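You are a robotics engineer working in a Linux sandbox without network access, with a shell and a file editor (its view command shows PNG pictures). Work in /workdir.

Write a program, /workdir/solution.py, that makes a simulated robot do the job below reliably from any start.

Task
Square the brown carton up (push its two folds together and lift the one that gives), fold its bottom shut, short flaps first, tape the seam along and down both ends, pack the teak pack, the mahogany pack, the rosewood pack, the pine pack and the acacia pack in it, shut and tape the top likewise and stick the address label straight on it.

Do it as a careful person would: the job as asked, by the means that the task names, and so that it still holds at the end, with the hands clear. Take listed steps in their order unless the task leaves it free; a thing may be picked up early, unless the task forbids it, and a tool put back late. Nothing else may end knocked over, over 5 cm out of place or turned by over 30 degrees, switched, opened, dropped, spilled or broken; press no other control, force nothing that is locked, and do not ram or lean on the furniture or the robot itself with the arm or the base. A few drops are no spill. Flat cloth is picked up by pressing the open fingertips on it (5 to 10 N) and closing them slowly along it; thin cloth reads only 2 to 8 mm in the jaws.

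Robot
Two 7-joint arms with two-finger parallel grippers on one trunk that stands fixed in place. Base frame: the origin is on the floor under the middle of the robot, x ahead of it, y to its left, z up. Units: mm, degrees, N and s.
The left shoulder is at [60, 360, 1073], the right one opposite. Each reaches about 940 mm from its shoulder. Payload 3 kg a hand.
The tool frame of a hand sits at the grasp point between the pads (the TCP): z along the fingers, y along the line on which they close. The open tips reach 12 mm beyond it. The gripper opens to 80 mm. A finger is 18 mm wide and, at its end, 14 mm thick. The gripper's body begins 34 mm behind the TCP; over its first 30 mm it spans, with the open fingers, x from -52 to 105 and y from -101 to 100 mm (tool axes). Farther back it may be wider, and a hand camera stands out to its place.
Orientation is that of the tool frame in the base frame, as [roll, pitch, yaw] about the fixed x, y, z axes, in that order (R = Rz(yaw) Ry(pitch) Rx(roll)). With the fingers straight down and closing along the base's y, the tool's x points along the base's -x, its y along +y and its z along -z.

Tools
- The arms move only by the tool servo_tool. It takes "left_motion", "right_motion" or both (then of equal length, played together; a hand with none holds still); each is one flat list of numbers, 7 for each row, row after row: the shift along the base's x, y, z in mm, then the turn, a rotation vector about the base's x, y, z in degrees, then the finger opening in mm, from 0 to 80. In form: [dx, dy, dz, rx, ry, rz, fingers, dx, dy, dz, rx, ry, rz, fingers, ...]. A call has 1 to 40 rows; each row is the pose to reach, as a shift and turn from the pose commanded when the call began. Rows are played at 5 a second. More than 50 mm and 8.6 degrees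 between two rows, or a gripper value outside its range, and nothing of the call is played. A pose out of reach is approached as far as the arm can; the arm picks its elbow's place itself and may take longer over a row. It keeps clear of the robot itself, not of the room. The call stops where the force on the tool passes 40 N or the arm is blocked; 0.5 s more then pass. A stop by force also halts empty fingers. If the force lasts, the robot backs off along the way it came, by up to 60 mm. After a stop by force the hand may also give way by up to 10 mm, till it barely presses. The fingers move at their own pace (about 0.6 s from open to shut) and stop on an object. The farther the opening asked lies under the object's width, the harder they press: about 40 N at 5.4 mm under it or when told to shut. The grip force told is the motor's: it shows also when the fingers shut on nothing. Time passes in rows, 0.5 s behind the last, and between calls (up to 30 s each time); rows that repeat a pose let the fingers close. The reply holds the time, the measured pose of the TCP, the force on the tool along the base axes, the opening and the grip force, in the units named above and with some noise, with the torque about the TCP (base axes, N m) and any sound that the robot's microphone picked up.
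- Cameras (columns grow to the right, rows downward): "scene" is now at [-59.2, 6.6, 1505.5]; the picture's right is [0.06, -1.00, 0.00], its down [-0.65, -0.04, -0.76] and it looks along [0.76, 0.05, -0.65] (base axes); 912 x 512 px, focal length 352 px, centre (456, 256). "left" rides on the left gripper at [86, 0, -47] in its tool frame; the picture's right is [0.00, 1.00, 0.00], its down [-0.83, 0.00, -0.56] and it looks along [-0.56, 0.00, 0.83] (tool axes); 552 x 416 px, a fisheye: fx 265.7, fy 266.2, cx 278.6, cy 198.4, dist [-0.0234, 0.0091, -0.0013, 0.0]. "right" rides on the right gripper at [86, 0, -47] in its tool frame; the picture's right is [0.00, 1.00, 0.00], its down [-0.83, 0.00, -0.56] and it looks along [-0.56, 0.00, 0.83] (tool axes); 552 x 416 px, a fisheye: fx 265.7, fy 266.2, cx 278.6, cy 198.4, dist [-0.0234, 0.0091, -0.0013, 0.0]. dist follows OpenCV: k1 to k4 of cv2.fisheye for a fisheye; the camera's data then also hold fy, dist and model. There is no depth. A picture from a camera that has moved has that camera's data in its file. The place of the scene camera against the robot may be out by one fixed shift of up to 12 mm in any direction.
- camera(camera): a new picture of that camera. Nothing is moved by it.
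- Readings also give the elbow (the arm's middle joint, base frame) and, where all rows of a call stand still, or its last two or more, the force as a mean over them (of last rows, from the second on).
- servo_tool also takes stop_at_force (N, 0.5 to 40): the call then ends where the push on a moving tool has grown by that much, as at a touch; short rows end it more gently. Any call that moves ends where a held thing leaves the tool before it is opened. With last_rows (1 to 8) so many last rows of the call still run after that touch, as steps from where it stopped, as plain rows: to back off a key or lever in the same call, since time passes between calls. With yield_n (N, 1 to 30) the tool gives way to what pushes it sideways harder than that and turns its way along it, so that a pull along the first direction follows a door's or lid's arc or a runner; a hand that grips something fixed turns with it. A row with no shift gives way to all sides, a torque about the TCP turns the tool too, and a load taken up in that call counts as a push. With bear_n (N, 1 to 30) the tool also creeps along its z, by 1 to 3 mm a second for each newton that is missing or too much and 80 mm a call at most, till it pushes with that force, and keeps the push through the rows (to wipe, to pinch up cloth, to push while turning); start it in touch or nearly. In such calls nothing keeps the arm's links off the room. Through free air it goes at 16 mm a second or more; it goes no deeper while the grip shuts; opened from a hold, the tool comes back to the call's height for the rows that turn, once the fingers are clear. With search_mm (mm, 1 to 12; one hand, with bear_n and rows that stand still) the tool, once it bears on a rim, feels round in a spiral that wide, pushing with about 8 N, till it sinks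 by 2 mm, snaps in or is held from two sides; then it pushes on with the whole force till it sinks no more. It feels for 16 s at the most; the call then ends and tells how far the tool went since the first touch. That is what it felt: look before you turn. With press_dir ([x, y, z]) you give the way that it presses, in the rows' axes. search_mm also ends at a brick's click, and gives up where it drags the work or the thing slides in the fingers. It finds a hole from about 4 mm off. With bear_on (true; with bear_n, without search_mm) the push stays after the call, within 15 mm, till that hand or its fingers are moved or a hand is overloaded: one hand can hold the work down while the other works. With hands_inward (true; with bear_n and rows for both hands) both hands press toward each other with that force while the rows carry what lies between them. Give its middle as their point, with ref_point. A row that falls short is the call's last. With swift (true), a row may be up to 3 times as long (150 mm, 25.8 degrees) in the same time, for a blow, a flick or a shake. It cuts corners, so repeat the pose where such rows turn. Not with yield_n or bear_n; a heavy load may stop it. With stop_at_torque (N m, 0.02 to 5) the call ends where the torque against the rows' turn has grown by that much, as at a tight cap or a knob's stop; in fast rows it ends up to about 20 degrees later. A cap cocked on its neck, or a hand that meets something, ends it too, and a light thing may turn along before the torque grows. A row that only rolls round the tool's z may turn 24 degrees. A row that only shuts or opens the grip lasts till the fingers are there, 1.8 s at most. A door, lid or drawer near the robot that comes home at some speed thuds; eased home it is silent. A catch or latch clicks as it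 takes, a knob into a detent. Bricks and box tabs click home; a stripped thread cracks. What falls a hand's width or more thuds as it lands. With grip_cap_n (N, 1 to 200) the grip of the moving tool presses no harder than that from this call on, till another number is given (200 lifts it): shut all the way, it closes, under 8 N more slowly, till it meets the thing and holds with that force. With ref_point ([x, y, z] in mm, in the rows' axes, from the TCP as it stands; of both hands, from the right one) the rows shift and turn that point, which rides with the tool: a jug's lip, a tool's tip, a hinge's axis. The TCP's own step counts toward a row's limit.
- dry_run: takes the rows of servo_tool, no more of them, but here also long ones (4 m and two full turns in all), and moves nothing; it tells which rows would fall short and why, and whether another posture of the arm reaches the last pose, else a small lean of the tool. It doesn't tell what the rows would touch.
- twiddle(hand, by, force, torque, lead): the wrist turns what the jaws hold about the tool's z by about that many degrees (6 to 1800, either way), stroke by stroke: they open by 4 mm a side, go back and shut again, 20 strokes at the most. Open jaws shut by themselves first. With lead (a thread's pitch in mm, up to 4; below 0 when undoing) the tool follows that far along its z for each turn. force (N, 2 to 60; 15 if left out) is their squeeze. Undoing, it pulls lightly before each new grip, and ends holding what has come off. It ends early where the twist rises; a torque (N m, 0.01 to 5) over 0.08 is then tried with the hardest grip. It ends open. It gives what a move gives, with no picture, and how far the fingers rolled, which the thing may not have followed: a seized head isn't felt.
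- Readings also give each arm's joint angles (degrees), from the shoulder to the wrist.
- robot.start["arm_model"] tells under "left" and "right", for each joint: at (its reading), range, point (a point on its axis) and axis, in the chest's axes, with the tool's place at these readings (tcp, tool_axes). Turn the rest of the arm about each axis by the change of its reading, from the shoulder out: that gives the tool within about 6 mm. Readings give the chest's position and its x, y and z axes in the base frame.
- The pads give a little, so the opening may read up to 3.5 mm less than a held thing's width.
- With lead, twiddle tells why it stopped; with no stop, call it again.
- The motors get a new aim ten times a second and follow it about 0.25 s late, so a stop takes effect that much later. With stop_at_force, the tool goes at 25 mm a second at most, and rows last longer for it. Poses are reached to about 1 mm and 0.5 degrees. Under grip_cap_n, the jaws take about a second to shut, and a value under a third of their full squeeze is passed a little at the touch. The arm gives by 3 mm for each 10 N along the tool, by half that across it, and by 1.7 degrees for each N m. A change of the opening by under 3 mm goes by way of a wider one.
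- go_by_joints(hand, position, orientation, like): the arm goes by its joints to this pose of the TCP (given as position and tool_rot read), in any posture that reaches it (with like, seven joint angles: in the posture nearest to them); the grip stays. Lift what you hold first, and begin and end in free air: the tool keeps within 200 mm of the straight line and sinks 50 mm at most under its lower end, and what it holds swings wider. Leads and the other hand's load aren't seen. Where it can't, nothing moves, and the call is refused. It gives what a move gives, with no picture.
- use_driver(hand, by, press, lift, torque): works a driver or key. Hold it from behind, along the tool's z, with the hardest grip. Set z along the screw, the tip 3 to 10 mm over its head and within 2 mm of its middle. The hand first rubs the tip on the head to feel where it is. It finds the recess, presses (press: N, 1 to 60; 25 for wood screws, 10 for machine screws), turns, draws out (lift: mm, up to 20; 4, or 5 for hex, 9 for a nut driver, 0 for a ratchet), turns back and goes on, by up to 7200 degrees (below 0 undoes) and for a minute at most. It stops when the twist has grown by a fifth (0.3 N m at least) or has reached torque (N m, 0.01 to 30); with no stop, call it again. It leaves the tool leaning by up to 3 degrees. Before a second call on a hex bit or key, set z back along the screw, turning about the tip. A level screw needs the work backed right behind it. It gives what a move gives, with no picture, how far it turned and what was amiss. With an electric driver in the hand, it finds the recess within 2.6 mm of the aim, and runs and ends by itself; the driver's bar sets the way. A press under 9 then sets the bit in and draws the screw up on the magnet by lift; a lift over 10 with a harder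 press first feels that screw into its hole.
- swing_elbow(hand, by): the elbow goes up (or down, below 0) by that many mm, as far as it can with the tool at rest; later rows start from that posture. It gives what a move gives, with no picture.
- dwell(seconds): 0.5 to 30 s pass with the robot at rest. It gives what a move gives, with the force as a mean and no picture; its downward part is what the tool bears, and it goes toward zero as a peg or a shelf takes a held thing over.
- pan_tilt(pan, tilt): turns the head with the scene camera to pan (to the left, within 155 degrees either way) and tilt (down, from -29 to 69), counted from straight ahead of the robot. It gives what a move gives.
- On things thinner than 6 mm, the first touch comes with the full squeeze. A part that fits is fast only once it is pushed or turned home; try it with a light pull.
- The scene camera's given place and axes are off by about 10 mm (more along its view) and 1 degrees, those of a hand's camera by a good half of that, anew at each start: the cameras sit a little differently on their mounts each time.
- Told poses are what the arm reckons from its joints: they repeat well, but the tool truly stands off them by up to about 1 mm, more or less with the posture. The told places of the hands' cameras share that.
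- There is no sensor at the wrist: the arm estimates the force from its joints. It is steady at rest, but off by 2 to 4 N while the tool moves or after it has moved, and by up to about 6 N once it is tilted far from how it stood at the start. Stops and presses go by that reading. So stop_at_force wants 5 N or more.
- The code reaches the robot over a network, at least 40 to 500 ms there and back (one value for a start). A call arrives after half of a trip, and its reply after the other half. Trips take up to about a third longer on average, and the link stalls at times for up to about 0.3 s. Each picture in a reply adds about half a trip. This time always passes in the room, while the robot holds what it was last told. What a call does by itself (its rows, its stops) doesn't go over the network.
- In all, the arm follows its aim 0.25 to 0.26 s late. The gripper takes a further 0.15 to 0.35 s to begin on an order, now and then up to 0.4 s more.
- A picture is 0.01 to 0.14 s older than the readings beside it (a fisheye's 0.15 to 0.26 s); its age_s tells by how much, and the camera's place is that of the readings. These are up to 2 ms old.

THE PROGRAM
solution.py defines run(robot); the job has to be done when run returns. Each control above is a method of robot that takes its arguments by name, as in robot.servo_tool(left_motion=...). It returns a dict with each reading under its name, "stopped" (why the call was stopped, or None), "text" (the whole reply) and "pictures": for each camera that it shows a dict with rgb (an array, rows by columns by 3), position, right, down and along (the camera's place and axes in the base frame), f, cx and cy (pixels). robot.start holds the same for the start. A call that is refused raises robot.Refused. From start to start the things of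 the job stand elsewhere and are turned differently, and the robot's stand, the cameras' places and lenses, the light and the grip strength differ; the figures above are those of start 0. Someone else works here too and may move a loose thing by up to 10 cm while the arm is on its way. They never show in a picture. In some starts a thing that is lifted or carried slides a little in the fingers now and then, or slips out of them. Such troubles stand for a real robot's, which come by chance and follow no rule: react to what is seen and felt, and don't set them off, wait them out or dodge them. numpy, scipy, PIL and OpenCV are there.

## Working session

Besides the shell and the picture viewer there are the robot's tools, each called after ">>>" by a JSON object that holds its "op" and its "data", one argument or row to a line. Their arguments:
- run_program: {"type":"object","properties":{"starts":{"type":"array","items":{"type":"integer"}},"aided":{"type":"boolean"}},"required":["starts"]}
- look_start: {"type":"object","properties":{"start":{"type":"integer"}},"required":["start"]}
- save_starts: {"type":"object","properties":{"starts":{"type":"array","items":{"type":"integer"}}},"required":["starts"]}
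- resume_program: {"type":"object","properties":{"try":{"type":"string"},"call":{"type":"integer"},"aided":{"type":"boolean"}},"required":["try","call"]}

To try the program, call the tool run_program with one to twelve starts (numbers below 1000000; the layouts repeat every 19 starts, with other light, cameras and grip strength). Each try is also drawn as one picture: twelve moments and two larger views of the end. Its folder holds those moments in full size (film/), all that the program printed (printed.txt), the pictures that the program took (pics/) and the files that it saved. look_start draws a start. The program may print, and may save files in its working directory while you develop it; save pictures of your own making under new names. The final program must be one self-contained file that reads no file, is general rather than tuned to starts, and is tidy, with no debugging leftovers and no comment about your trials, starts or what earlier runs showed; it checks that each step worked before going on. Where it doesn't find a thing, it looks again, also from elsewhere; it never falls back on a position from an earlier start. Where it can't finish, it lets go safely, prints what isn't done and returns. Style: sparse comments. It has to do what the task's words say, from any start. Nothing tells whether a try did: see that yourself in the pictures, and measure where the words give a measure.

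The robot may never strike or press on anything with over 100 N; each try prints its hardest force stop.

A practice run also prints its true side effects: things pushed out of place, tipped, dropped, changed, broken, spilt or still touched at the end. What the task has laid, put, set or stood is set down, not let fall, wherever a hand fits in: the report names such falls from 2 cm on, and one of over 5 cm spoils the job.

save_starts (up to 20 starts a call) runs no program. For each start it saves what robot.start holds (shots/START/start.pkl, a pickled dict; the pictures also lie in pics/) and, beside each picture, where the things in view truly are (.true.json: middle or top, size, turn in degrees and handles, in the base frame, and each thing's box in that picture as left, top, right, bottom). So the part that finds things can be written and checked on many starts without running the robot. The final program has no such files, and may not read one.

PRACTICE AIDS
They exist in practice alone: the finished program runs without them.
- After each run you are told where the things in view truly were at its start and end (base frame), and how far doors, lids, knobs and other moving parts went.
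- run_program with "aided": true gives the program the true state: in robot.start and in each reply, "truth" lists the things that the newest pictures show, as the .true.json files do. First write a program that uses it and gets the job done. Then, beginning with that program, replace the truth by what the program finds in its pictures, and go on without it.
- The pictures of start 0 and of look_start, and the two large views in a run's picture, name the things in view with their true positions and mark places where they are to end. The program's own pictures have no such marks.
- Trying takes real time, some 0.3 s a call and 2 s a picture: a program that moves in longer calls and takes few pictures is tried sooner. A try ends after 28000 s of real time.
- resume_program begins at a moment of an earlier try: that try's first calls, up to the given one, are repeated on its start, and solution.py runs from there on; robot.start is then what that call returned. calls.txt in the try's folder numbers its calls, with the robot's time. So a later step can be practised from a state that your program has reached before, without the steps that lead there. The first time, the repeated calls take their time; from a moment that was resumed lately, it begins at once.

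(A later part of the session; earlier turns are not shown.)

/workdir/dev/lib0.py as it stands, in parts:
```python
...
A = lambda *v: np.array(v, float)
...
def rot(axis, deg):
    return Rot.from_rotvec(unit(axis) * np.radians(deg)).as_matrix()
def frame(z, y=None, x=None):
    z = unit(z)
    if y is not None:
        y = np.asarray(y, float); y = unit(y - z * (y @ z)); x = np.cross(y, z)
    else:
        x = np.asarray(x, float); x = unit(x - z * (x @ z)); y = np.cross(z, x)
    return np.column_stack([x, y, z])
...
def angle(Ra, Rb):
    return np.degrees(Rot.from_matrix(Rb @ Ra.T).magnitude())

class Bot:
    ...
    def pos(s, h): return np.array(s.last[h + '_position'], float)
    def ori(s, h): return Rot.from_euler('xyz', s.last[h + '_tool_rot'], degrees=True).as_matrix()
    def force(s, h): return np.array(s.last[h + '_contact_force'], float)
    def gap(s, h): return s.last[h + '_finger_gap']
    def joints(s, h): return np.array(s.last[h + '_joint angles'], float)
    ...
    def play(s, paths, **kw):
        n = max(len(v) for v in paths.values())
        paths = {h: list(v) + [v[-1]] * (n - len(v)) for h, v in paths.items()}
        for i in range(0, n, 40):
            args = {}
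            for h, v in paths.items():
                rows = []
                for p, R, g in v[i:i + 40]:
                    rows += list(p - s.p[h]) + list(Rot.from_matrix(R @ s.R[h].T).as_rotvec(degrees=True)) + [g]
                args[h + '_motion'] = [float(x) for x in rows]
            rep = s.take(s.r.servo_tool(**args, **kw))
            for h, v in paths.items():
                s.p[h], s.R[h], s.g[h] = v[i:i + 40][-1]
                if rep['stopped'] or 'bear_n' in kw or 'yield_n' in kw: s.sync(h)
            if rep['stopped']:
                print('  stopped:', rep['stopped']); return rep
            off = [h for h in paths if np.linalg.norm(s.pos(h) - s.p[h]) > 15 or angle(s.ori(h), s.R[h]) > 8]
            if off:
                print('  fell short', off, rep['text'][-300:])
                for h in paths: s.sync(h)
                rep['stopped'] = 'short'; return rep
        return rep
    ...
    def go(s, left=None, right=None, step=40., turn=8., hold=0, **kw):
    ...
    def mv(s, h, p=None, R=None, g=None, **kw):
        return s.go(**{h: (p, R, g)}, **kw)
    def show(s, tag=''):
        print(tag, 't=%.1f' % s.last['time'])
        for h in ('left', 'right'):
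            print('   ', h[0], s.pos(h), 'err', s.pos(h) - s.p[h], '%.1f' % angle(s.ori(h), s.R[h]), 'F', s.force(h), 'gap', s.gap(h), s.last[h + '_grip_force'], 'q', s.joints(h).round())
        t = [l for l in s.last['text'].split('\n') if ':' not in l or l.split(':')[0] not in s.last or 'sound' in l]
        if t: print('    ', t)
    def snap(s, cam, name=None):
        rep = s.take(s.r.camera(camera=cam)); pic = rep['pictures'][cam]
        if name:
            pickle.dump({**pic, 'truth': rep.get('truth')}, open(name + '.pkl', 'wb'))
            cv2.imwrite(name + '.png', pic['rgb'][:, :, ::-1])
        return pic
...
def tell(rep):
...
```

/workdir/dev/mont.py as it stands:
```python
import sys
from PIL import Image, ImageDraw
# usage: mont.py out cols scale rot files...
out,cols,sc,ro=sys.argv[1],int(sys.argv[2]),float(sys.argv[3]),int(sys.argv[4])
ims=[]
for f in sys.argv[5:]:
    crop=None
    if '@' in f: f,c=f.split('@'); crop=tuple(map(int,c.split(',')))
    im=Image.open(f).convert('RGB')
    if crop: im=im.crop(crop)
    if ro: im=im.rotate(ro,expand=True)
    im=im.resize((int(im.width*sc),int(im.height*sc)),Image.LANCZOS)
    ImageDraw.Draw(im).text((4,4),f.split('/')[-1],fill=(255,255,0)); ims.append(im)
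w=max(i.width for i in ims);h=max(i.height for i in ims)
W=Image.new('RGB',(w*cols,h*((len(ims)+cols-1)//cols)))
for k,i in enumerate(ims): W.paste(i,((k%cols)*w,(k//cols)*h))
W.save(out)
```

View /workdir/pics/m.png

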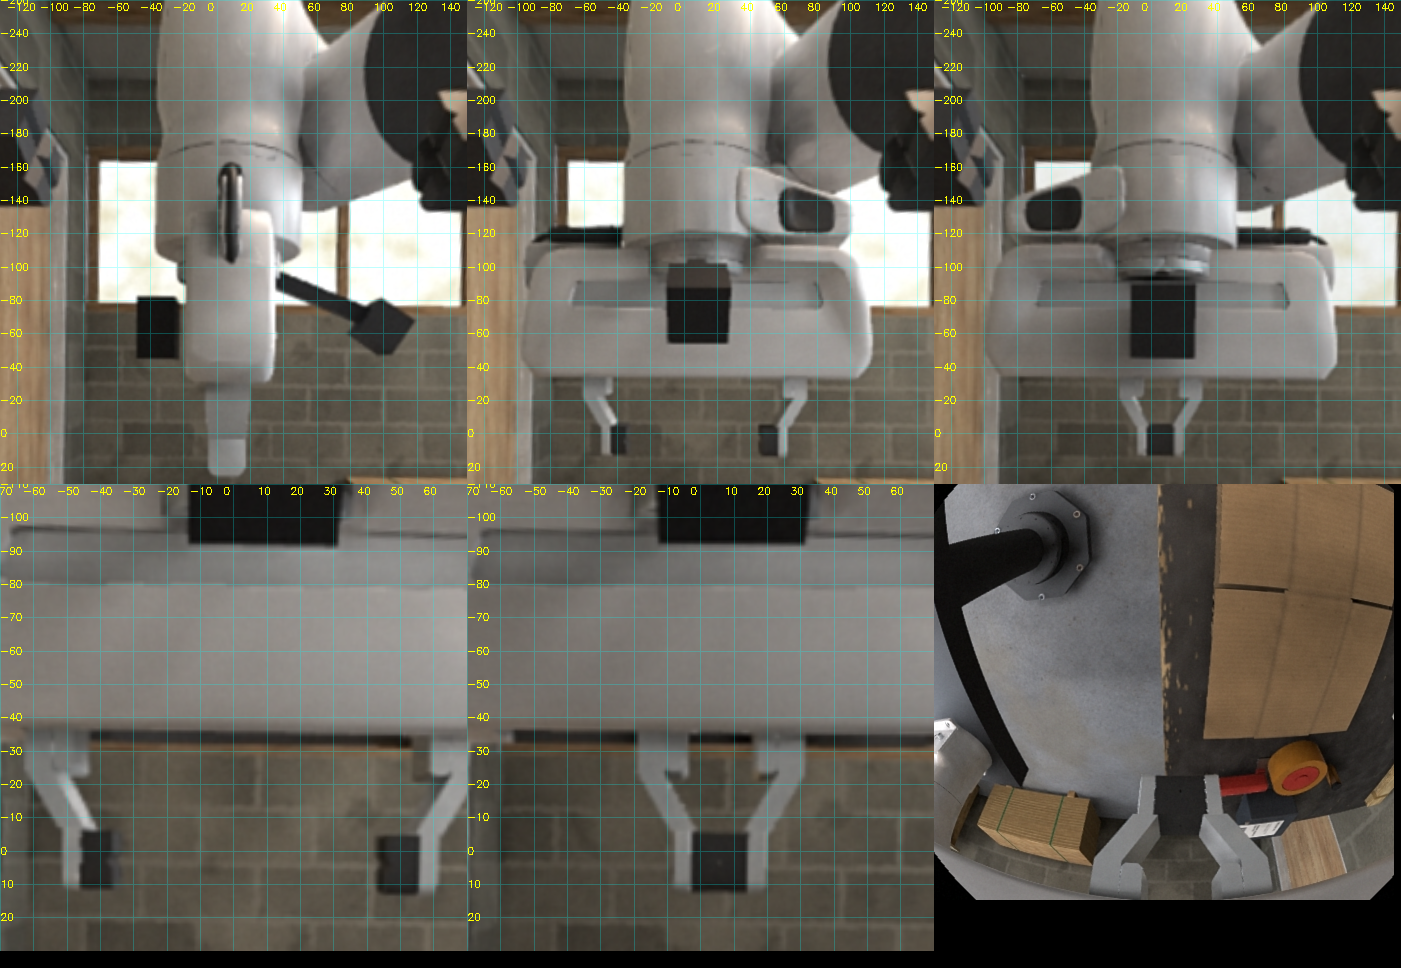

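```bash
cd /workdir/dev && python3 - <<'EOF'
s=open('lib0.py').read()
s=s.replace("""    def show(s, tag=''):
        print(tag, 't=%.1f' % s.last['time'])
        for h in ('left', 'right'):
            print('   ', h[0], s.pos(h), 'err', s.pos(h) - s.p[h], '%.1f' % angle(s.ori(h), s.R[h]), 'F', s.force(h), 'gap', s.gap(h), s.last[h + '_grip_force'], 'q', s.joints(h).round())
        t = [l for l in s.last['text'].split('\\n') if ':' not in l or l.split(':')[0] not in s.last or 'sound' in l]
""","""    def show(s, tag='', hands='lr', q=False):
        print(tag, 't=%.1f' % s.last['time'])
        for h in ('left', 'right'):
            if h[0] in hands: print('   ', h[0], s.pos(h), 'err', s.pos(h) - s.p[h], '%.1f' % angle(s.ori(h), s.R[h]), 'F', s.force(h), 'gap', s.gap(h), s.last[h + '_grip_force'], s.joints(h).round().astype(int) if q else '')
        t = [l for l in s.last['text'].split('\\n') if ':' not in l or l.split(':')[0] not in s.last or 'sound' in l]
""")
open('lib0.py','w').write(s)
EOF
cat > e3.py <<'EOF'
def run(robot):
    b = Bot(robot)
    o=A(659,54,740); e=rot(Z,95)@X; f=rot(Z,5)@X
    RL=frame(-Z,x=e); RR=frame(-Z,x=-e)
    pl=o+e*135+Z*14; pr=o-e*307+Z*14-f*10
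    b.go(left=[(pl+Z*150,RL,50),(pl+Z*20,)],right=[(pr+Z*150,RR,50),(pr+Z*20,)])
    b.go(left=(pl,),right=(pr,),step=8,hold=2); b.show('down',q=True); tell(b.snap('scene') and b.last)
    b.mv('right',pr+e*25,step=2,stop_at_force=6); b.show('touch')
    b.snap('right','a0'); tell(b.last)
    p0=b.p['right'].copy()
    def C(t): return p0+e*(171*(np.cos(np.radians(2))-np.cos(np.radians(t)))+1.)+Z*171*(np.sin(np.radians(t))-np.sin(np.radians(2)))
    for t0,t1 in ((2,10),(10,20),(20,35),(35,50)):
        b.go(right=[(C(t),) for t in np.arange(t0+1,t1+.1,1 if t0<10 else 2)],hold=2); b.show(t1); b.snap('scene','s%d'%t1); tell(b.last)
    b.snap('right','a1')
    b.go(right=(b.p['right']-e*10-Z*3,),step=3); b.snap('scene'); tell(b.last)
    b.go(right=(b.p['right']-e*60+Z*50,),step=10); b.snap('scene','s'); tell(b.last)
    robot.dwell(seconds=5); b.snap('scene'); tell(b.last)
EOF
cat lib0.py e3.py > ../solution.py; cat > last.sh <<'EOF'
#!/bin/bash
ls -d /workdir/runs/* | sort -V | tail -n ${1:-1}
EOF
chmod +x last.sh
```

```text
(no output)
```

>>> {"op": "run_program", "data": {
  "starts": [10],
  "aided": true
}}

```text
start 10: the program ran to its end; ended at 31 s after 20 calls; force stops 1, the hardest at 42 N; side effects: none; picture: runs/006_start10/film.png
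truly, at the start (base frame, mm): brown carton middle [659.0, 54.0, 742.0], turned -85.0 degrees; teak pack middle [621.0, 258.0, 754.0], turned 57.0 degrees; brown carton inside top [615.0, 50.0, 828.0], turned -85.0 degrees; mahogany pack middle [859.0, 233.0, 754.0], turned 117.0 degrees; rosewood pack middle [889.0, 369.0, 754.0], turned 131.0 degrees; pine pack middle [882.0, -46.0, 754.0], turned 58.0 degrees; acacia pack middle [605.0, 427.0, 754.0], turned 75.0 degrees; address label middle [688.0, -508.0, 815.0], turned -82.0 degrees; brown carton back bottom flap middle [580.0, -123.0, 752.0], turned to 0.0 degrees (shut 90.0, open 0.0); brown carton right bottom flap middle [587.0, -158.0, 745.0], turned to -0.0 degrees (shut 90.0, open 0.0); brown carton back wall middle [673.0, -115.0, 752.0], turned to 178.0 degrees (shut 90.0, open 0.0); brown carton back top flap middle [767.0, -108.0, 752.0], turned to 0.0 degrees (shut 90.0, open 0.0); brown carton front bottom flap middle [566.0, 46.0, 742.0], turned to 0.0 degrees (shut 90.0, open 0.0); brown carton left bottom flap middle [567.0, 82.0, 749.0], turned to 0.0 degrees (shut 90.0, open 0.0); brown carton left wall middle [656.0, 89.0, 749.0], turned to 2.0 degrees (shut 90.0, open 0.0); red tape gun middle [807.0, -302.0, 769.0], turned 20.0 degrees
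truly, at the end (base frame, mm): brown carton middle [659.0, 77.0, 742.0], turned -85.0 degrees; teak pack middle [621.0, 267.0, 754.0], turned 56.0 degrees; brown carton inside top [615.0, 73.0, 829.0], turned -85.0 degrees; mahogany pack middle [859.0, 233.0, 754.0], turned 117.0 degrees; rosewood pack middle [889.0, 369.0, 754.0], turned 131.0 degrees; pine pack middle [882.0, -46.0, 754.0], turned 58.0 degrees; acacia pack middle [605.0, 427.0, 754.0], turned 75.0 degrees; address label middle [688.0, -508.0, 815.0], turned -82.0 degrees; brown carton left wall middle [656.0, 112.0, 749.0], turned to 2.0 degrees (shut 90.0, open 0.0); brown carton left bottom flap middle [567.0, 104.0, 748.0], turned to 0.4 degrees (shut 90.0, open 0.0); brown carton left top flap middle [746.0, 119.0, 748.0], turned to 0.4 degrees (shut 90.0, open 0.0); brown carton front bottom flap middle [566.0, 69.0, 742.0], turned to -0.0 degrees (shut 90.0, open 0.0); brown carton front top flap middle [753.0, 85.0, 742.0], turned to -0.0 degrees (shut 90.0, open 0.0); red tape gun middle [807.0, -302.0, 769.0], turned 20.0 degrees; brown carton right wall middle [677.0, -128.0, 745.0], turned to 2.0 degrees (shut 90.0, open 0.0); brown carton right bottom flap middle [588.0, -135.0, 745.0], turned to -0.1 degrees (shut 90.0, open 0.0)
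truly, parts that move: brown carton back bottom flap turns from 90 (shut) to 0 (open) degrees: 0 at the start, 0 to 0 on the way, 0 at the end; brown carton right bottom flap turns from 90 (shut) to 0 (open) degrees: -0 at the start, -0.1 to -0 on the way, -0.1 at the end; brown carton back wall turns from 90 (shut) to 0 (open) degrees: 178 at the start, 177.9 to 178 on the way, 178 at the end; brown carton back top flap turns from 90 (shut) to 0 (open) degrees: 0 at the start, 0 to 0 on the way, 0 at the end; brown carton front bottom flap turns from 90 (shut) to 0 (open) degrees: 0 at the start, 0 to 0 on the way, -0 at the end; brown carton left bottom flap turns from 90 (shut) to 0 (open) degrees: 0 at the start, 0 to 0.4 on the way, 0.4 at the end; brown carton left wall turns from 90 (shut) to 0 (open) degrees: 2 at the start, 2 to 2.1 on the way, 2 at the end; brown carton left top flap turns from 90 (shut) to 0 (open) degrees: 0 at the start, 0 to 0.4 on the way, 0.4 at the end
uch t=9.0
    l [647.  190.3 754.6] err [-0.2  1.8  0.6] 0.1 F [0.8 1.2 2.2] gap 49.9 0.1 
    r [ 674.8 -236.   754.5] err [0. 0. 0.] 0.0 F [0.8 0.1 1.7] gap 49.9 0.0 
    T: C [658.0, 62.0, 742.0] yaw -85.0 tilt 0; back B 0; back wall 178; in [614.0, 59.0, 828.0] -85.0; left B 0; left T 0; left wall 2; right B -0; right T -0; right wall 2
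10 t=12.0
    l [646.8 191.1 754.4] err [-0.4  2.6  0.4] 0.1 F [-0.4  2.3  1.9] gap 49.9 0.0 
    r [ 674.7 -234.4  777.6] err [ 0.2 -1.9 -0.6] 0.1 F [-2.3 -2.1 -0.5] gap 49.9 0.0 
    T: C [658.0, 63.0, 748.0] yaw -85.0 tilt 3; back B 0; back wall 178; in [614.0, 64.0, 835.0] -85.0; left B 0; left T 0; left wall 2; right B -0; right T -0; right wall 2
20 t=14.4
    l [647.1 193.6 754.3] err [-0.1  5.1  0.3] 0.3 F [1.5 5.2 2.2] gap 49.9 0.0 
    r [ 674.2 -229.5  804. ] err [ 0.3 -3.7 -0.2] 0.2 F [-0.5 -8.5  1.5] gap 49.9 0.1 
    T: C [658.0, 66.0, 756.0] yaw -85.0 tilt 7; back B 0; back wall 178; in [613.0, 73.0, 842.0] -85.0; left B 0; left T 0; left wall 2; right B -0; right T -0; right wall 2
35 t=17.4
    l [647.6 199.7 754.4] err [ 0.4 11.2  0.4] 0.6 F [-1.8 16.9  3.1] gap 49.9 0.0 
    r [ 674.  -215.2  848.6] err [  2.  -10.9   2. ] 0.5 F [  0.1 -21.5   5.6] gap 49.9 0.4 
    T: C [659.0, 74.0, 769.0] yaw -85.0 tilt 13; back B 0; back wall 178; in [613.0, 90.0, 853.0] -85.0; left B 0; left T 0; left wall 2; right B -0; right T -0; right wall 2
  stopped: stopped in row 9 (right hand): the force on the tool passed its limit at 42 N (the readings are from after the stop); the commanded pose is now the measured one
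50 t=20.0
    l [647.5 205.7 754.2] err [ 0.3 17.2  0.2] 1.1 F [0.1 1.7 2.1] gap 49.9 0.1 
    r [ 673.9 -198.   879.8] err [0. 0. 0.] 0.0 F [-1.   0.6  1. ] gap 49.9 0.1 
    T: C [659.0, 77.0, 742.0] yaw -85.0 tilt 0; back wall 178; front B -0; front T -0; in [615.0, 73.0, 829.0] -85.0; left B 0; left T 0; left wall 2; right B -0; right wall 2
    T: C [659.0, 77.0, 742.0] yaw -85.0 tilt 0; back wall 178; front B -0; front T -0; in [615.0, 73.0, 829.0] -85.0; left B 0; left T 0; left wall 2; right B -0; right wall 2
    T: C [659.0, 77.0, 742.0] yaw -85.0 tilt 0; front B -0; front T -0; gun [807.0, -302.0, 769.0] 20.0 0; in [615.0, 73.0, 829.0] -85.0; left B 0; left T 0; left wall 2; right B -0; right wall 2
    T: C [659.0, 77.0, 742.0] yaw -85.0 tilt 0; front B -0; front T -0; gun [807.0, -302.0, 769.0] 20.0 0; in [615.0, 73.0, 829.0] -85.0; left B 0; left T 0; left wall 2; right B -0; right wall 2
```

```bash
cd /workdir/dev && cat > e3.py <<'EOF'
def run(robot):
    b = Bot(robot)
    o=A(659,54,740); e=rot(Z,95)@X; f=rot(Z,5)@X
    RL=frame(-Z,x=e); RR=frame(-Z,x=-e)
    pl=o+e*131+Z*13; pr=o-e*303+Z*13
    b.go(left=[(pl+Z*150,RL,50),(pl+Z*20,)],right=[(pr+Z*150,RR,50),(pr+Z*20,)])
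    b.go(left=(pl,),right=(pr,),step=8,hold=2); b.show('down')
    for k in range(1,12):
        r=b.go(left=(pl-e*2.5*k,),right=(pr+e*2.5*k,),step=1.3,hold=3); b.show(k)
        if r['stopped']: break
        if k%3==0 or k>7: b.snap('right','a%d'%k); tell(b.last)
        if b.force('left')@e>31: break
    for k in range(1,4):
        r=b.go(right=(b.p['right']+Z*4,),step=1.3,hold=3); b.show(k); b.snap('right','b%d'%k); tell(b.last)
EOF
cat lib0.py e3.py > ../solution.py
```

```text
(no output)
```

>>> {"op": "run_program", "data": {
  "starts": [10],
  "aided": true
}}

```text
start 10: the program ran to its end; ended at 27 s after 18 calls; force stops 0; side effects: sample carton is still touched; sample carton right is still touched; sample carton left is still touched; picture: runs/007_start10/film.png
truly, at the start (base frame, mm): brown carton middle [659.0, 54.0, 742.0], turned -85.0 degrees; teak pack middle [621.0, 258.0, 754.0], turned 57.0 degrees; brown carton inside top [615.0, 50.0, 828.0], turned -85.0 degrees; mahogany pack middle [859.0, 233.0, 754.0], turned 117.0 degrees; rosewood pack middle [889.0, 369.0, 754.0], turned 131.0 degrees; pine pack middle [882.0, -46.0, 754.0], turned 58.0 degrees; acacia pack middle [605.0, 427.0, 754.0], turned 75.0 degrees; address label middle [688.0, -508.0, 815.0], turned -82.0 degrees; brown carton back bottom flap middle [580.0, -123.0, 752.0], turned to 0.0 degrees (shut 90.0, open 0.0); brown carton right bottom flap middle [587.0, -158.0, 745.0], turned to -0.0 degrees (shut 90.0, open 0.0); brown carton back wall middle [673.0, -115.0, 752.0], turned to 178.0 degrees (shut 90.0, open 0.0); brown carton back top flap middle [767.0, -108.0, 752.0], turned to 0.0 degrees (shut 90.0, open 0.0); brown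 carton front bottom flap middle [566.0, 46.0, 742.0], turned to 0.0 degrees (shut 90.0, open 0.0); brown carton left bottom flap middle [567.0, 82.0, 749.0], turned to 0.0 degrees (shut 90.0, open 0.0); brown carton left wall middle [656.0, 89.0, 749.0], turned to 2.0 degrees (shut 90.0, open 0.0); red tape gun middle [807.0, -302.0, 769.0], turned 20.0 degrees
truly, at the end (base frame, mm): brown carton middle [661.0, 53.0, 742.0], turned -85.0 degrees; teak pack middle [621.0, 258.0, 754.0], turned 57.0 degrees; brown carton inside top [616.0, 49.0, 828.0], turned -85.0 degrees; mahogany pack middle [859.0, 233.0, 754.0], turned 117.0 degrees; rosewood pack middle [889.0, 369.0, 754.0], turned 131.0 degrees; pine pack middle [882.0, -46.0, 754.0], turned 58.0 degrees; acacia pack middle [605.0, 427.0, 754.0], turned 75.0 degrees; address label middle [688.0, -508.0, 815.0], turned -82.0 degrees; brown carton left wall middle [658.0, 89.0, 754.0], turned to 5.8 degrees (shut 90.0, open 0.0); brown carton right wall middle [678.0, -151.0, 750.0], turned to 5.8 degrees (shut 90.0, open 0.0); brown carton left bottom flap middle [568.0, 81.0, 754.0], turned to 0.0 degrees (shut 90.0, open 0.0); brown carton back wall middle [675.0, -115.0, 763.0], turned to 174.2 degrees (shut 90.0, open 0.0); brown carton right top flap middle [767.0, -144.0, 750.0], turned to -0.0 degrees (shut 90.0, open 0.0); brown carton left top flap middle [748.0, 96.0, 754.0], turned to 0.0 degrees (shut 90.0, open 0.0); brown carton right bottom flap middle [588.0, -158.0, 750.0], turned to -0.0 degrees (shut 90.0, open 0.0); red tape gun middle [807.0, -302.0, 769.0], turned 20.0 degrees
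truly, parts that move: brown carton back bottom flap turns from 90 (shut) to 0 (open) degrees: 0 at the start, 0 to 0 on the way, 0 at the end; brown carton right bottom flap turns from 90 (shut) to 0 (open) degrees: -0 at the start, -0 to -0 on the way, -0 at the end; brown carton back wall turns from 90 (shut) to 0 (open) degrees: 178 at the start, 174.2 to 178 on the way, 174.2 at the end; brown carton back top flap turns from 90 (shut) to 0 (open) degrees: 0 at the start, 0 to 0 on the way, 0 at the end; brown carton front bottom flap turns from 90 (shut) to 0 (open) degrees: 0 at the start, 0 to 0 on the way, 0 at the end; brown carton left bottom flap turns from 90 (shut) to 0 (open) degrees: 0 at the start, 0 to 0 on the way, 0 at the end; brown carton left wall turns from 90 (shut) to 0 (open) degrees: 2 at the start, 2 to 5.8 on the way, 5.8 at the end; brown carton left top flap turns from 90 (shut) to 0 (open) degrees: 0 at the start, 0 to 0 on the way, 0 at the end
ap 50.2 1.0 
    r [ 685.9 -244.4  753.3] err [ 1.4 -6.5  0.3] 0.4 F [  0.3 -11.9   0.7] gap 49.9 0.0 
5 t=14.2
    l [648.3 181.  753.1] err [-0.4  9.   0.1] 0.7 F [-1.7 16.6  4.1] gap 50.2 0.4 
    r [ 686.2 -244.4  753.3] err [ 1.9 -9.   0.3] 0.5 F [ -0.7 -16.2   0.3] gap 49.9 0.1 
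6 t=15.9
    l [648.6 181.1 753.1] err [-0.3 11.5  0.1] 0.9 F [-4.  22.1  5.8] gap 50.2 0.4 
    r [ 686.6 -244.1  753.4] err [  2.5 -11.2   0.4] 0.6 F [  1.9 -19.9   2. ] gap 49.9 0.1 
    T: C [660.0, 53.0, 742.0] yaw -85.0 tilt 0; back wall 178; gun [807.0, -302.0, 769.0] 20.0 0; in [616.0, 49.0, 828.0] -85.0; left B 0; left T 0; left wall 2; right B -0; right T -0; right wall 2
7 t=17.9
    l [648.8 181.  753.2] err [-0.3 13.9  0.2] 1.0 F [-4.5 25.8  6.7] gap 50.2 0.5 
    r [ 686.3 -244.2  753.4] err [  2.4 -13.8   0.4] 0.7 F [  2.3 -24.7   2. ] gap 49.9 0.0 
  fell short ['left', 'right'] ight_elbow: [336.8, -331.9, 1243.1]
left joints allow a turn about the tool's z of: [180.0, -220.0]
right joints allow a turn about the tool's z of: [230.0, -160.0]
chest position: [-0.2, 0.0, 1072.8]
chest axes: [[1.0, 0.0, 0.0002], [0.0, 1.0, 0.0], [-0.0002, 0.0, 1.0]]
head pan, tilt: [-0.3, 43.2]
8 t=19.6
    l [648.9 180.6 753.2] err [0. 0. 0.] 0.0 F [-3.7 30.   6.5] gap 50.2 0.1 
    r [ 686.5 -244.2  753.5] err [0. 0. 0.] 0.0 F [  2.3 -28.2   2.1] gap 49.9 0.2 
1 t=21.6
    l [649.3 180.7 753.2] err [0.4 0.1 0. ] 0.0 F [-3.9 30.2  6.6] gap 50.2 0.8 
    r [ 686.4 -244.2  756.5] err [-0.1  0.  -1. ] 0.1 F [  1.8 -28.6   1.3] gap 49.9 0.1 
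    T: C [661.0, 53.0, 742.0] yaw -85.0 tilt 0; back wall 177; gun [807.0, -302.0, 769.0] 20.0 0; in [616.0, 50.0, 828.0] -85.0; left B 0; left T 0; left wall 3; right B -0; right T -0; right wall 3
2 t=24.0
    l [649.4 180.7 753.2] err [0.5 0.1 0. ] 0.0 F [-4.4 29.4  6.7] gap 50.2 0.3 
    r [ 686.6 -244.   760.3] err [ 0.1  0.2 -1.2] 0.1 F [  2.5 -30.6   3.1] gap 49.9 0.1 
    T: C [661.0, 53.0, 742.0] yaw -85.0 tilt 0; back wall 176; gun [807.0, -302.0, 769.0] 20.0 0; in [616.0, 50.0, 828.0] -85.0; left B 0; left T 0; left wall 4; right B -0; right T -0; right wall 4
3 t=26.4
    l [649.4 180.7 753.1] err [ 0.5  0.1 -0.1] 0.0 F [-3.9 28.6  6.2] gap 50.2 0.3 
    r [ 686.6 -243.5  764.7] err [ 0.1  0.7 -0.8] 0.1 F [  0.4 -30.6   2.7] gap 49.9 0.1 
    T: C [661.0, 53.0, 742.0] yaw -85.0 tilt 0; back wall 174; gun [807.0, -302.0, 769.0] 20.0 0; in [616.0, 49.0, 828.0] -85.0; left B 0; left T 0; left wall 6; right B -0; right T -0; right wall 6
```

```bash
cd /workdir/dev; head -22 $(./last.sh)/printed.txt
```

```text
down t=5.5
    l [647.5 184.5 753. ] err [-0.1 -0.   0. ] 0.2 F [ 0.6 -1.2  2.1] gap 49.9 0.0 
    r [ 685.2 -248.2  752.9] err [-0.2 -0.4 -0.1] 0.2 F [-1.5 -1.1  4.2] gap 49.9 0.0 
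1 t=7.2
    l [647.5 182.  753.1] err [-0.3 -0.   0.1] 0.2 F [ 1.1 -1.2  1.7] gap 49.9 0.0 
    r [ 685.5 -244.9  753.2] err [0.3 0.5 0.2] 0.2 F [-1.   0.1  0.5] gap 49.9 0.0 
2 t=8.9
    l [647.4 180.8 752.9] err [-0.6  1.3 -0.1] 0.3 F [0.1 3.  1.9] gap 50.2 0.0 
    r [ 685.8 -244.4  753.3] err [ 0.8 -1.5  0.3] 0.3 F [ 1.1 -4.2  1.5] gap 49.9 0.1 
3 t=10.6
    l [648.3 181.1 753.1] err [0.1 4.1 0.1] 0.5 F [-1.1  7.4  3.4] gap 50.2 0.1 
    r [ 685.3 -244.6  753.3] err [ 0.5 -4.2  0.3] 0.4 F [ 0.5 -7.9  2. ] gap 49.9 0.1 
    T: C [660.0, 53.0, 742.0] yaw -85.0 tilt 0; back wall 178; gun [807.0, -302.0, 769.0] 20.0 0; in [615.0, 49.0, 828.0] -85.0; left B 0; left T 0; left wall 2; right B -0; right T -0; right wall 2
4 t=12.6
    l [648.3 181.1 753.1] err [-0.2  6.6  0.1] 0.5 F [-1.5 12.   3.9] gap 50.2 1.0 
    r [ 685.9 -244.4  753.3] err [ 1.4 -6.5  0.3] 0.4 F [  0.3 -11.9   0.7] gap 49.9 0.0 
5 t=14.2
    l [648.3 181.  753.1] err [-0.4  9.   0.1] 0.7 F [-1.7 16.6  4.1] gap 50.2 0.4 
    r [ 686.2 -244.4  753.3] err [ 1.9 -9.   0.3] 0.5 F [ -0.7 -16.2   0.3] gap 49.9 0.1 
6 t=15.9
    l [648.6 181.1 753.1] err [-0.3 11.5  0.1] 0.9 F [-4.  22.1  5.8] gap 50.2 0.4 
    r [ 686.6 -244.1  753.4] err [  2.5 -11.2   0.4] 0.6 F [  1.9 -19.9   2. ] gap 49.9 0.1 
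```

```bash
cd /workdir/dev && sed -i 's/s.pos(h) - s.p\[h\]) > 15/s.pos(h) - s.p[h]) > 30/' lib0.py && cat > e3.py <<'EOF'
def run(robot):
    b = Bot(robot)
    o=A(659,54,740); e=rot(Z,95)@X; f=rot(Z,5)@X
    RL=frame(-Z,x=e); RR=frame(-Z,x=-e)
    pl=b.pos('left'); p0=b.pos('right')
    b.p['left']=pl-e*16; b.p['right']=p0+e*16
    pre=lambda t: np.interp(t,[6,12,25],[16,9,3])
    def C(t): return p0+e*(171*(np.cos(np.radians(6))-np.cos(np.radians(t)))+pre(t))+Z*171*(np.sin(np.radians(t))-np.sin(np.radians(6)))
    for t0,t1 in ((6,12),(12,24),(24,36),(36,50)):
        T=np.arange(t0+1,t1+.1,1)
        b.go(left=[(pl-e*pre(t),) for t in T],right=[(C(t),) for t in T],hold=2); b.show(t1); b.snap('right','s%d'%t1); tell(b.last)
    b.go(right=(b.p['right']-e*15-Z*8,),step=3); b.snap('right'); tell(b.last)
    b.go(right=(b.p['right']-e*60+Z*50,),step=10); b.snap('right','s'); tell(b.last)
    robot.dwell(seconds=10); b.snap('right'); tell(b.last)
EOF
cat lib0.py e3.py > ../solution.py; tail -3 $(./last.sh)/calls.txt
```

```text
16 24.2 s camera
17 26.4 s servo_tool
18 26.6 s camera
```

>>> {"op": "resume_program", "data": {
  "try": "runs/007_start10",
  "call": 18,
  "aided": true
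}}

```text
start 10: the program ran to its end; ended at 57 s after 14 calls; force stops 0; side effects: none; picture: runs/008_start10/film.png
truly, at the start (base frame, mm): brown carton middle [659.0, 54.0, 742.0], turned -85.0 degrees; teak pack middle [621.0, 258.0, 754.0], turned 57.0 degrees; brown carton inside top [615.0, 50.0, 828.0], turned -85.0 degrees; mahogany pack middle [859.0, 233.0, 754.0], turned 117.0 degrees; rosewood pack middle [889.0, 369.0, 754.0], turned 131.0 degrees; pine pack middle [882.0, -46.0, 754.0], turned 58.0 degrees; acacia pack middle [605.0, 427.0, 754.0], turned 75.0 degrees; address label middle [688.0, -508.0, 815.0], turned -82.0 degrees; brown carton back bottom flap middle [580.0, -123.0, 752.0], turned to 0.0 degrees (shut 90.0, open 0.0); brown carton right bottom flap middle [587.0, -158.0, 745.0], turned to -0.0 degrees (shut 90.0, open 0.0); brown carton back wall middle [673.0, -115.0, 752.0], turned to 178.0 degrees (shut 90.0, open 0.0); brown carton back top flap middle [767.0, -108.0, 752.0], turned to 0.0 degrees (shut 90.0, open 0.0); brown carton front bottom flap middle [566.0, 46.0, 742.0], turned to 0.0 degrees (shut 90.0, open 0.0); brown carton left bottom flap middle [567.0, 82.0, 749.0], turned to 0.0 degrees (shut 90.0, open 0.0); brown carton left wall middle [656.0, 89.0, 749.0], turned to 2.0 degrees (shut 90.0, open 0.0); red tape gun middle [807.0, -302.0, 769.0], turned 20.0 degrees
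truly, at the end (base frame, mm): brown carton middle [660.0, 47.0, 742.0], turned -85.0 degrees; teak pack middle [621.0, 258.0, 754.0], turned 57.0 degrees; brown carton inside top [616.0, 43.0, 828.0], turned -85.0 degrees; mahogany pack middle [859.0, 233.0, 754.0], turned 117.0 degrees; rosewood pack middle [889.0, 369.0, 754.0], turned 131.0 degrees; pine pack middle [882.0, -46.0, 754.0], turned 58.0 degrees; acacia pack middle [605.0, 427.0, 754.0], turned 75.0 degrees; address label middle [688.0, -508.0, 815.0], turned -82.0 degrees; brown carton left wall middle [657.0, 83.0, 758.0], turned to 8.4 degrees (shut 90.0, open 0.0); brown carton left bottom flap middle [567.0, 75.0, 758.0], turned to 0.0 degrees (shut 90.0, open 0.0); brown carton left top flap middle [747.0, 91.0, 758.0], turned to 0.0 degrees (shut 90.0, open 0.0); brown carton front bottom flap middle [567.0, 39.0, 742.0], turned to 0.0 degrees (shut 90.0, open 0.0); brown carton front top flap middle [754.0, 55.0, 742.0], turned to 0.0 degrees (shut 90.0, open 0.0); brown carton right wall middle [678.0, -157.0, 754.0], turned to 8.4 degrees (shut 90.0, open 0.0); brown carton back wall middle [675.0, -121.0, 770.0], turned to 171.6 degrees (shut 90.0, open 0.0); red tape gun middle [807.0, -302.0, 769.0], turned 20.0 degrees
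truly, parts that move: brown carton back bottom flap turns from 90 (shut) to 0 (open) degrees: 0 at the start, 0 to 0 on the way, 0 at the end; brown carton right bottom flap turns from 90 (shut) to 0 (open) degrees: -0 at the start, -0 to -0 on the way, -0 at the end; brown carton back wall turns from 90 (shut) to 0 (open) degrees: 178 at the start, 129.1 to 178 on the way, 171.6 at the end; brown carton back top flap turns from 90 (shut) to 0 (open) degrees: 0 at the start, 0 to 0 on the way, 0 at the end; brown carton front bottom flap turns from 90 (shut) to 0 (open) degrees: 0 at the start, 0 to 0 on the way, 0 at the end; brown carton left bottom flap turns from 90 (shut) to 0 (open) degrees: 0 at the start, 0 to 0 on the way, 0 at the end; brown carton left wall turns from 90 (shut) to 0 (open) degrees: 2 at the start, 2 to 50.9 on the way, 8.4 at the end; brown carton left top flap turns from 90 (shut) to 0 (open) degrees: 0 at the start, 0 to 0 on the way, 0 at the end
12 t=29.0
    l [648.7 180.7 752.9] err [-1.3  8.9 -0.1] 0.5 F [-0.7 16.9  3.9] gap 50.2 0.3 
    r [ 685.9 -241.7  783.1] err [ 0.4 -9.8  0.6] 0.3 F [  0.  -16.    2.6] gap 49.9 0.1 
    T: C [660.0, 53.0, 742.0] yaw -85.0 tilt 0; back wall 168; gun [807.0, -302.0, 769.0] 20.0 0; in [616.0, 49.0, 828.0] -85.0; left B 0; left T 0; left wall 12; right B -0; right T -0; right wall 12
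24 t=32.8
    l [648.4 181.2 753. ] err [-1.1  3.8  0. ] 0.7 F [-0.3  6.3  4.4] gap 50.2 0.3 
    r [ 685.1 -231.2  817.5] err [ 0.1 -4.7  1. ] 0.5 F [ -1.7 -11.5   3.9] gap 49.9 0.2 
    T: C [660.0, 53.0, 742.0] yaw -85.0 tilt 0; back wall 156; front B 0; in [616.0, 49.0, 828.0] -85.0; left B 0; left T 0; left wall 24; right B -0; right T -0; right wall 24
36 t=36.5
    l [648.2 181.6 752.7] err [-1.3  3.8 -0.3] 0.7 F [-1.2  6.9  1.6] gap 50.2 0.0 
    r [ 683.7 -213.1  850.2] err [ 0.2 -4.   2.8] 0.6 F [-1.5 -9.5  5.9] gap 49.9 0.3 
    T: C [660.0, 52.0, 742.0] yaw -85.0 tilt 0; back wall 143; front B 0; in [616.0, 49.0, 828.0] -85.0; left B 0; left T 0; left wall 37; right B -0; right T -0; right wall 37
50 t=40.7
    l [648.1 182.2 752.4] err [-1.4  4.4 -0.6] 1.6 F [-2.9 10.   2.2] gap 50.2 0.2 
    r [ 681.6 -185.7  880.1] err [ 0.6 -4.9  2.2] 0.5 F [ -0.2 -12.5   6.1] gap 50.2 0.1 
    T: C [660.0, 52.0, 742.0] yaw -85.0 tilt 0; back T 0; back wall 129; in [616.0, 48.0, 828.0] -85.0; left B 0; left T 0; left wall 51; right B -0; right T -0; right wall 51
    T: C [660.0, 50.0, 742.0] yaw -85.0 tilt 0; back wall 133; front B 0; in [615.0, 46.0, 828.0] -85.0; left B 0; left T 0; left wall 47; right B -0; right T -0; right wall 47
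    T: C [660.0, 47.0, 742.0] yaw -85.0 tilt 0; back wall 172; front B 0; front T 0; gun [807.0, -302.0, 769.0] 20.0 0; in [616.0, 43.0, 828.0] -85.0; left B 0; left T 0; left wall 8; right wall 8
    T: C [660.0, 47.0, 742.0] yaw -85.0 tilt 0; back wall 172; front B 0; front T 0; gun [807.0, -302.0, 769.0] 20.0 0; in [616.0, 43.0, 828.0] -85.0; left B 0; left T 0; left wall 8; right wall 8
```

```bash
cd /workdir/dev && cat > e4.py <<'EOF'
sin=lambda d: np.sin(np.radians(d)); cos=lambda d: np.cos(np.radians(d))
def run(robot):
    b = Bot(robot)
    o=A(659,54,740); e=rot(Z,95)@X; f=rot(Z,5)@X
    al=10; G=70
    RR=frame(-Z*cos(al)+e*sin(al),x=-f)
    def L(a,t):
        R=frame(-Z*cos(t)-e*sin(t),x=e)
        return (o+e*a+Z*(1+18*sin(t))-R@A(-9,0,12),R,60)
    def Rt(c,z):
        return (o+e*c+Z*z-RR@A(0,-G/2,4),RR,G)
    print(RR)
    up=lambda p,d:(p[0]+Z*d,p[1],p[2])
    b.go(left=[up(L(125,0),150),up(L(125,0),20)],right=[up(Rt(-295,11.5),150),up(Rt(-295,11.5),20)])
    b.go(left=L(125,0),right=Rt(-295,11.5),step=8,hold=2); b.show('down')
    pre=lambda t: np.interp(t,[6,12,25,75,90],[16,9,3.5,3,1])
    T1=76
    def st(t):
        s=170*(cos(2)-cos(min(t,T1)))
        tl=np.interp(t,[35,62,76],[0,14,22])
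        back=np.interp(t,[76,90,100,140],[0,22,70,190])
        dn=np.interp(t,[40,70,90,110,130],[0,7,7,4,2])
        return up(L(120-s-pre(t)+back,tl),np.interp(t,[90,110],[0,50])), Rt(-290+pre(t)+170*(cos(2)-cos(t))-s-np.interp(t,[90,130],[0,8]),11.5+170*(sin(t)-sin(2))-dn)
    l,r=st(2); b.go(left=l,right=r,step=3,hold=2); b.show('squeeze')
    for t0,t1,d in ((2,12,1),(12,36,2),(36,60,3),(60,75,3),(75,90,3)):
        S=[st(t) for t in np.arange(t0+d,t1+.1,d)]
        b.go(left=[s[0] for s in S],right=[s[1] for s in S],hold=2); b.show(t1); b.snap('scene','s%d'%t1); tell(b.last)
    for t0,t1,d in ((90,105,3),(105,120,3)):
        S=[st(t) for t in np.arange(t0+d,t1+.1,d)]
        b.go(left=[s[0] for s in S],right=[s[1] for s in S],hold=2); b.show(t1); b.snap('scene','s%d'%t1); tell(b.last)
    b.go(right=[up(st(t)[1],12) for t in range(117,59,-3)]+[up(st(60)[1],80)]); b.snap('scene','s'); tell(b.last)
    robot.dwell(seconds=10); b.snap('scene'); tell(b.last)
EOF
cat lib0.py e4.py > ../solution.py
```

```text
(no output)
```

>>> {"op": "run_program", "data": {
  "starts": [10],
  "aided": true
}}

```text
start 10: the program ran to its end; ended at 39 s after 21 calls; force stops 5, the hardest at 40 N; side effects: none; picture: runs/009_start10/film.png
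truly, at the start (base frame, mm): brown carton middle [659.0, 54.0, 742.0], turned -85.0 degrees; teak pack middle [621.0, 258.0, 754.0], turned 57.0 degrees; brown carton inside top [615.0, 50.0, 828.0], turned -85.0 degrees; mahogany pack middle [859.0, 233.0, 754.0], turned 117.0 degrees; rosewood pack middle [889.0, 369.0, 754.0], turned 131.0 degrees; pine pack middle [882.0, -46.0, 754.0], turned 58.0 degrees; acacia pack middle [605.0, 427.0, 754.0], turned 75.0 degrees; address label middle [688.0, -508.0, 815.0], turned -82.0 degrees; brown carton back bottom flap middle [580.0, -123.0, 752.0], turned to 0.0 degrees (shut 90.0, open 0.0); brown carton right bottom flap middle [587.0, -158.0, 745.0], turned to -0.0 degrees (shut 90.0, open 0.0); brown carton back wall middle [673.0, -115.0, 752.0], turned to 178.0 degrees (shut 90.0, open 0.0); brown carton back top flap middle [767.0, -108.0, 752.0], turned to 0.0 degrees (shut 90.0, open 0.0); brown carton front bottom flap middle [566.0, 46.0, 742.0], turned to 0.0 degrees (shut 90.0, open 0.0); brown carton left bottom flap middle [567.0, 82.0, 749.0], turned to 0.0 degrees (shut 90.0, open 0.0); brown carton left wall middle [656.0, 89.0, 749.0], turned to 2.0 degrees (shut 90.0, open 0.0); red tape gun middle [807.0, -302.0, 769.0], turned 20.0 degrees
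truly, at the end (base frame, mm): brown carton middle [659.0, 60.0, 742.0], turned -85.0 degrees; teak pack middle [621.0, 258.0, 754.0], turned 57.0 degrees; brown carton inside top [615.0, 56.0, 828.0], turned -85.0 degrees; mahogany pack middle [859.0, 233.0, 754.0], turned 117.0 degrees; rosewood pack middle [889.0, 369.0, 754.0], turned 131.0 degrees; pine pack middle [882.0, -46.0, 754.0], turned 58.0 degrees; acacia pack middle [605.0, 427.0, 754.0], turned 75.0 degrees; address label middle [688.0, -508.0, 815.0], turned -82.0 degrees; brown carton left wall middle [656.0, 99.0, 770.0], turned to 16.7 degrees (shut 90.0, open 0.0); brown carton left bottom flap middle [566.0, 91.0, 770.0], turned to 0.0 degrees (shut 90.0, open 0.0); brown carton left top flap middle [746.0, 106.0, 770.0], turned to 0.0 degrees (shut 90.0, open 0.0); brown carton front bottom flap middle [566.0, 51.0, 742.0], turned to 0.1 degrees (shut 90.0, open 0.0); brown carton front top flap middle [753.0, 68.0, 742.0], turned to 0.2 degrees (shut 90.0, open 0.0); brown carton back wall middle [674.0, -103.0, 795.0], turned to 163.3 degrees (shut 90.0, open 0.0); brown carton back bottom flap middle [580.0, -111.0, 794.0], turned to 0.2 degrees (shut 90.0, open 0.0); brown carton back top flap middle [767.0, -94.0, 795.0], turned to 0.1 degrees (shut 90.0, open 0.0)
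truly, parts that move: brown carton back bottom flap turns from 90 (shut) to 0 (open) degrees: 0 at the start, 0 to 0.2 on the way, 0.2 at the end; brown carton right bottom flap turns from 90 (shut) to 0 (open) degrees: -0 at the start, -0 to -0 on the way, -0 at the end; brown carton back wall turns from 90 (shut) to 0 (open) degrees: 178 at the start, 115.8 to 178 on the way, 163.3 at the end; brown carton back top flap turns from 90 (shut) to 0 (open) degrees: 0 at the start, 0 to 0.1 on the way, 0.1 at the end; brown carton front bottom flap turns from 90 (shut) to 0 (open) degrees: 0 at the start, 0 to 0.1 on the way, 0.1 at the end; brown carton left bottom flap turns from 90 (shut) to 0 (open) degrees: 0 at the start, 0 to 0 on the way, 0 at the end; brown carton left wall turns from 90 (shut) to 0 (open) degrees: 2 at the start, 2 to 64.2 on the way, 16.7 at the end; brown carton left top flap turns from 90 (shut) to 0 (open) degrees: 0 at the start, 0 to 0 on the way, 0 at the end
 B 0; back T 0; back wall 178; front B 0; in [617.0, 51.0, 857.0] -85.0; left B 0; left T 0; left wall 2; right B -0
  stopped: stopped in row 2 (left hand): the force on the tool passed its limit at 40 N (the readings are from after the stop); the commanded pose is now the measured one
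75 t=17.5
    l [651.6 156.5 752.8] err [0. 0. 0.] 0.0 F [2.2 0.3 0.9] gap 60.1 0.0 
    r [ 685.2 -212.4  870. ] err [0. 0. 0.] 0.0 F [-2.  -0.2  3.8] gap 70.5 1.4 
    T: C [664.0, 32.0, 773.0] yaw -85.0 tilt 15; back B 0; back T 0; back wall 178; front B 0; in [618.0, 51.0, 857.0] -85.0; left B 0; left T 0; left wall 2; right B -0
  stopped: stopped in row 3 (left hand): the force on the tool passed its limit at 40 N (the readings are from after the stop); the commanded pose is now the measured one
90 t=18.9
    l [655.7 147.4 753.4] err [0. 0. 0.] 0.0 F [-1.3  2.6  1.4] gap 60.1 0.0 
    r [ 686.4 -218.2  883.5] err [0. 0. 0.] 0.0 F [-1.1 -2.2  2.5] gap 70.7 1.5 
    T: C [666.0, 23.0, 777.0] yaw -85.0 tilt 17; back B 0; back T 0; back wall 178; front B 0; in [620.0, 45.0, 860.0] -85.0; left B 0; left T 0; left wall 2; right B -0
  stopped: stopped in row 3 (left hand): the force on the tool passed its limit at 40 N (the readings are from after the stop); the commanded pose is now the measured one
105 t=20.4
    l [657.3 148.5 753.7] err [0. 0. 0.] 0.0 F [-1.7  4.5  1.1] gap 59.8 0.1 
    r [ 689.5 -205.8  907. ] err [0. 0. 0.] 0.0 F [-1.9 -3.2  3.8] gap 71.0 1.9 
    T: C [668.0, 21.0, 772.0] yaw -85.0 tilt 15; back B 0; back T 0; back wall 163; front T 0; in [622.0, 39.0, 856.0] -85.0; left B 0; left T 0; left wall 17; right B -0
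  stopped: stopped in row 5 (right hand): the force on the tool passed its limit at 40 N (the readings are from after the stop); the commanded pose is now the measured one
120 t=22.4
    l [650.5 158.4 804.8] err [0. 0. 0.] 0.0 F [-1.7  5.   7.3] gap 60.3 0.6 
    r [ 676.2 -109.2  923.9] err [0. 0. 0.] 0.0 F [-0.2 -4.7  2.1] gap 71.0 1.8 
    T: C [661.0, 47.0, 745.0] yaw -85.0 tilt 2; back B 0; back T 0; back wall 116; in [617.0, 45.0, 832.0] -85.0; left B 0; left T 0; left wall 64; right B -0; right wall 64
    T: C [659.0, 60.0, 742.0] yaw -85.0 tilt 0; back B 0; back T 0; back wall 163; front B 0; front T 0; in [615.0, 56.0, 828.0] -85.0; left B 0; left T 0; left wall 17
    T: C [659.0, 60.0, 742.0] yaw -85.0 tilt 0; back B 0; back T 0; back wall 163; front B 0; front T 0; in [615.0, 56.0, 828.0] -85.0; left B 0; left T 0; left wall 17
```

```bash
cd /workdir/dev; R=$(./last.sh); head -18 $R/printed.txt; C=@330,150,650,350; python3 mont.py ../pics/m.png 3 1.7 0 $R/s36.png$C $R/s75.png$C $R/s90.png$C $R/s105.png$C $R/s120.png$C $R/s.png$C
```

```text
[[-1.  -0.1 -0. ]
 [-0.1  1.   0.2]
 [ 0.   0.2 -1. ]]
down t=5.3
    l [647.2 187.4 752.8] err [-0.1 -0.1 -0.2] 0.1 F [ 0.4 -2.2  1.6] gap 60.1 0.0 
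    r [ 682.6 -206.1  761.6] err [0.8 0.1 0.1] 0.2 F [-2.3  0.   4.2] gap 69.9 0.1 
squeeze t=7.8
    l [649.5 180.5 752.9] err [ 0.3 13.9 -0.1] 0.8 F [-4.8 25.9  5.8] gap 60.3 0.1 
    r [ 683.  -199.5  761.8] err [  3.1 -14.2   0.3] 1.1 F [  2.2 -26.9   2.4] gap 75.7 12.7 
12 t=10.9
    l [649.3 179.6 752.7] err [ 0.4  9.7 -0.3] 0.5 F [-2.6 18.5  5.8] gap 60.3 0.3 
    r [ 682.8 -200.9  791.5] err [ 2.3 -8.6  0.6] 0.6 F [  0.5 -15.1   3.3] gap 73.6 7.8 
    T: C [661.0, 52.0, 750.0] yaw -85.0 tilt 4; back B 0; back T 0; back wall 178; front B 0; in [616.0, 54.0, 837.0] -85.0; left B 0; left T 0; left wall 2; right B -0
36 t=14.7
    l [651.5 158.6 752.4] err [ 0.6 11.6 -0.7] 0.7 F [ 0.1 21.7  3. ] gap 60.3 0.6 
    r [ 684.3 -209.9  858.9] err [  3.3 -12.    3.4] 1.2 F [  1.9 -21.    6.4] gap 74.6 9.3 
    T: C [663.0, 34.0, 770.0] yaw -85.0 tilt 14; back B 0; back T 0; back wall 178; front B 0; in [616.0, 50.0, 854.0] -85.0; left B 0; left T 0; left wall 2; right B -0
  stopped: stopped in row 3 (left hand): the force on the tool passed its limit at 40 N (the readings are from after the stop); the commanded pose is now the measured one
```

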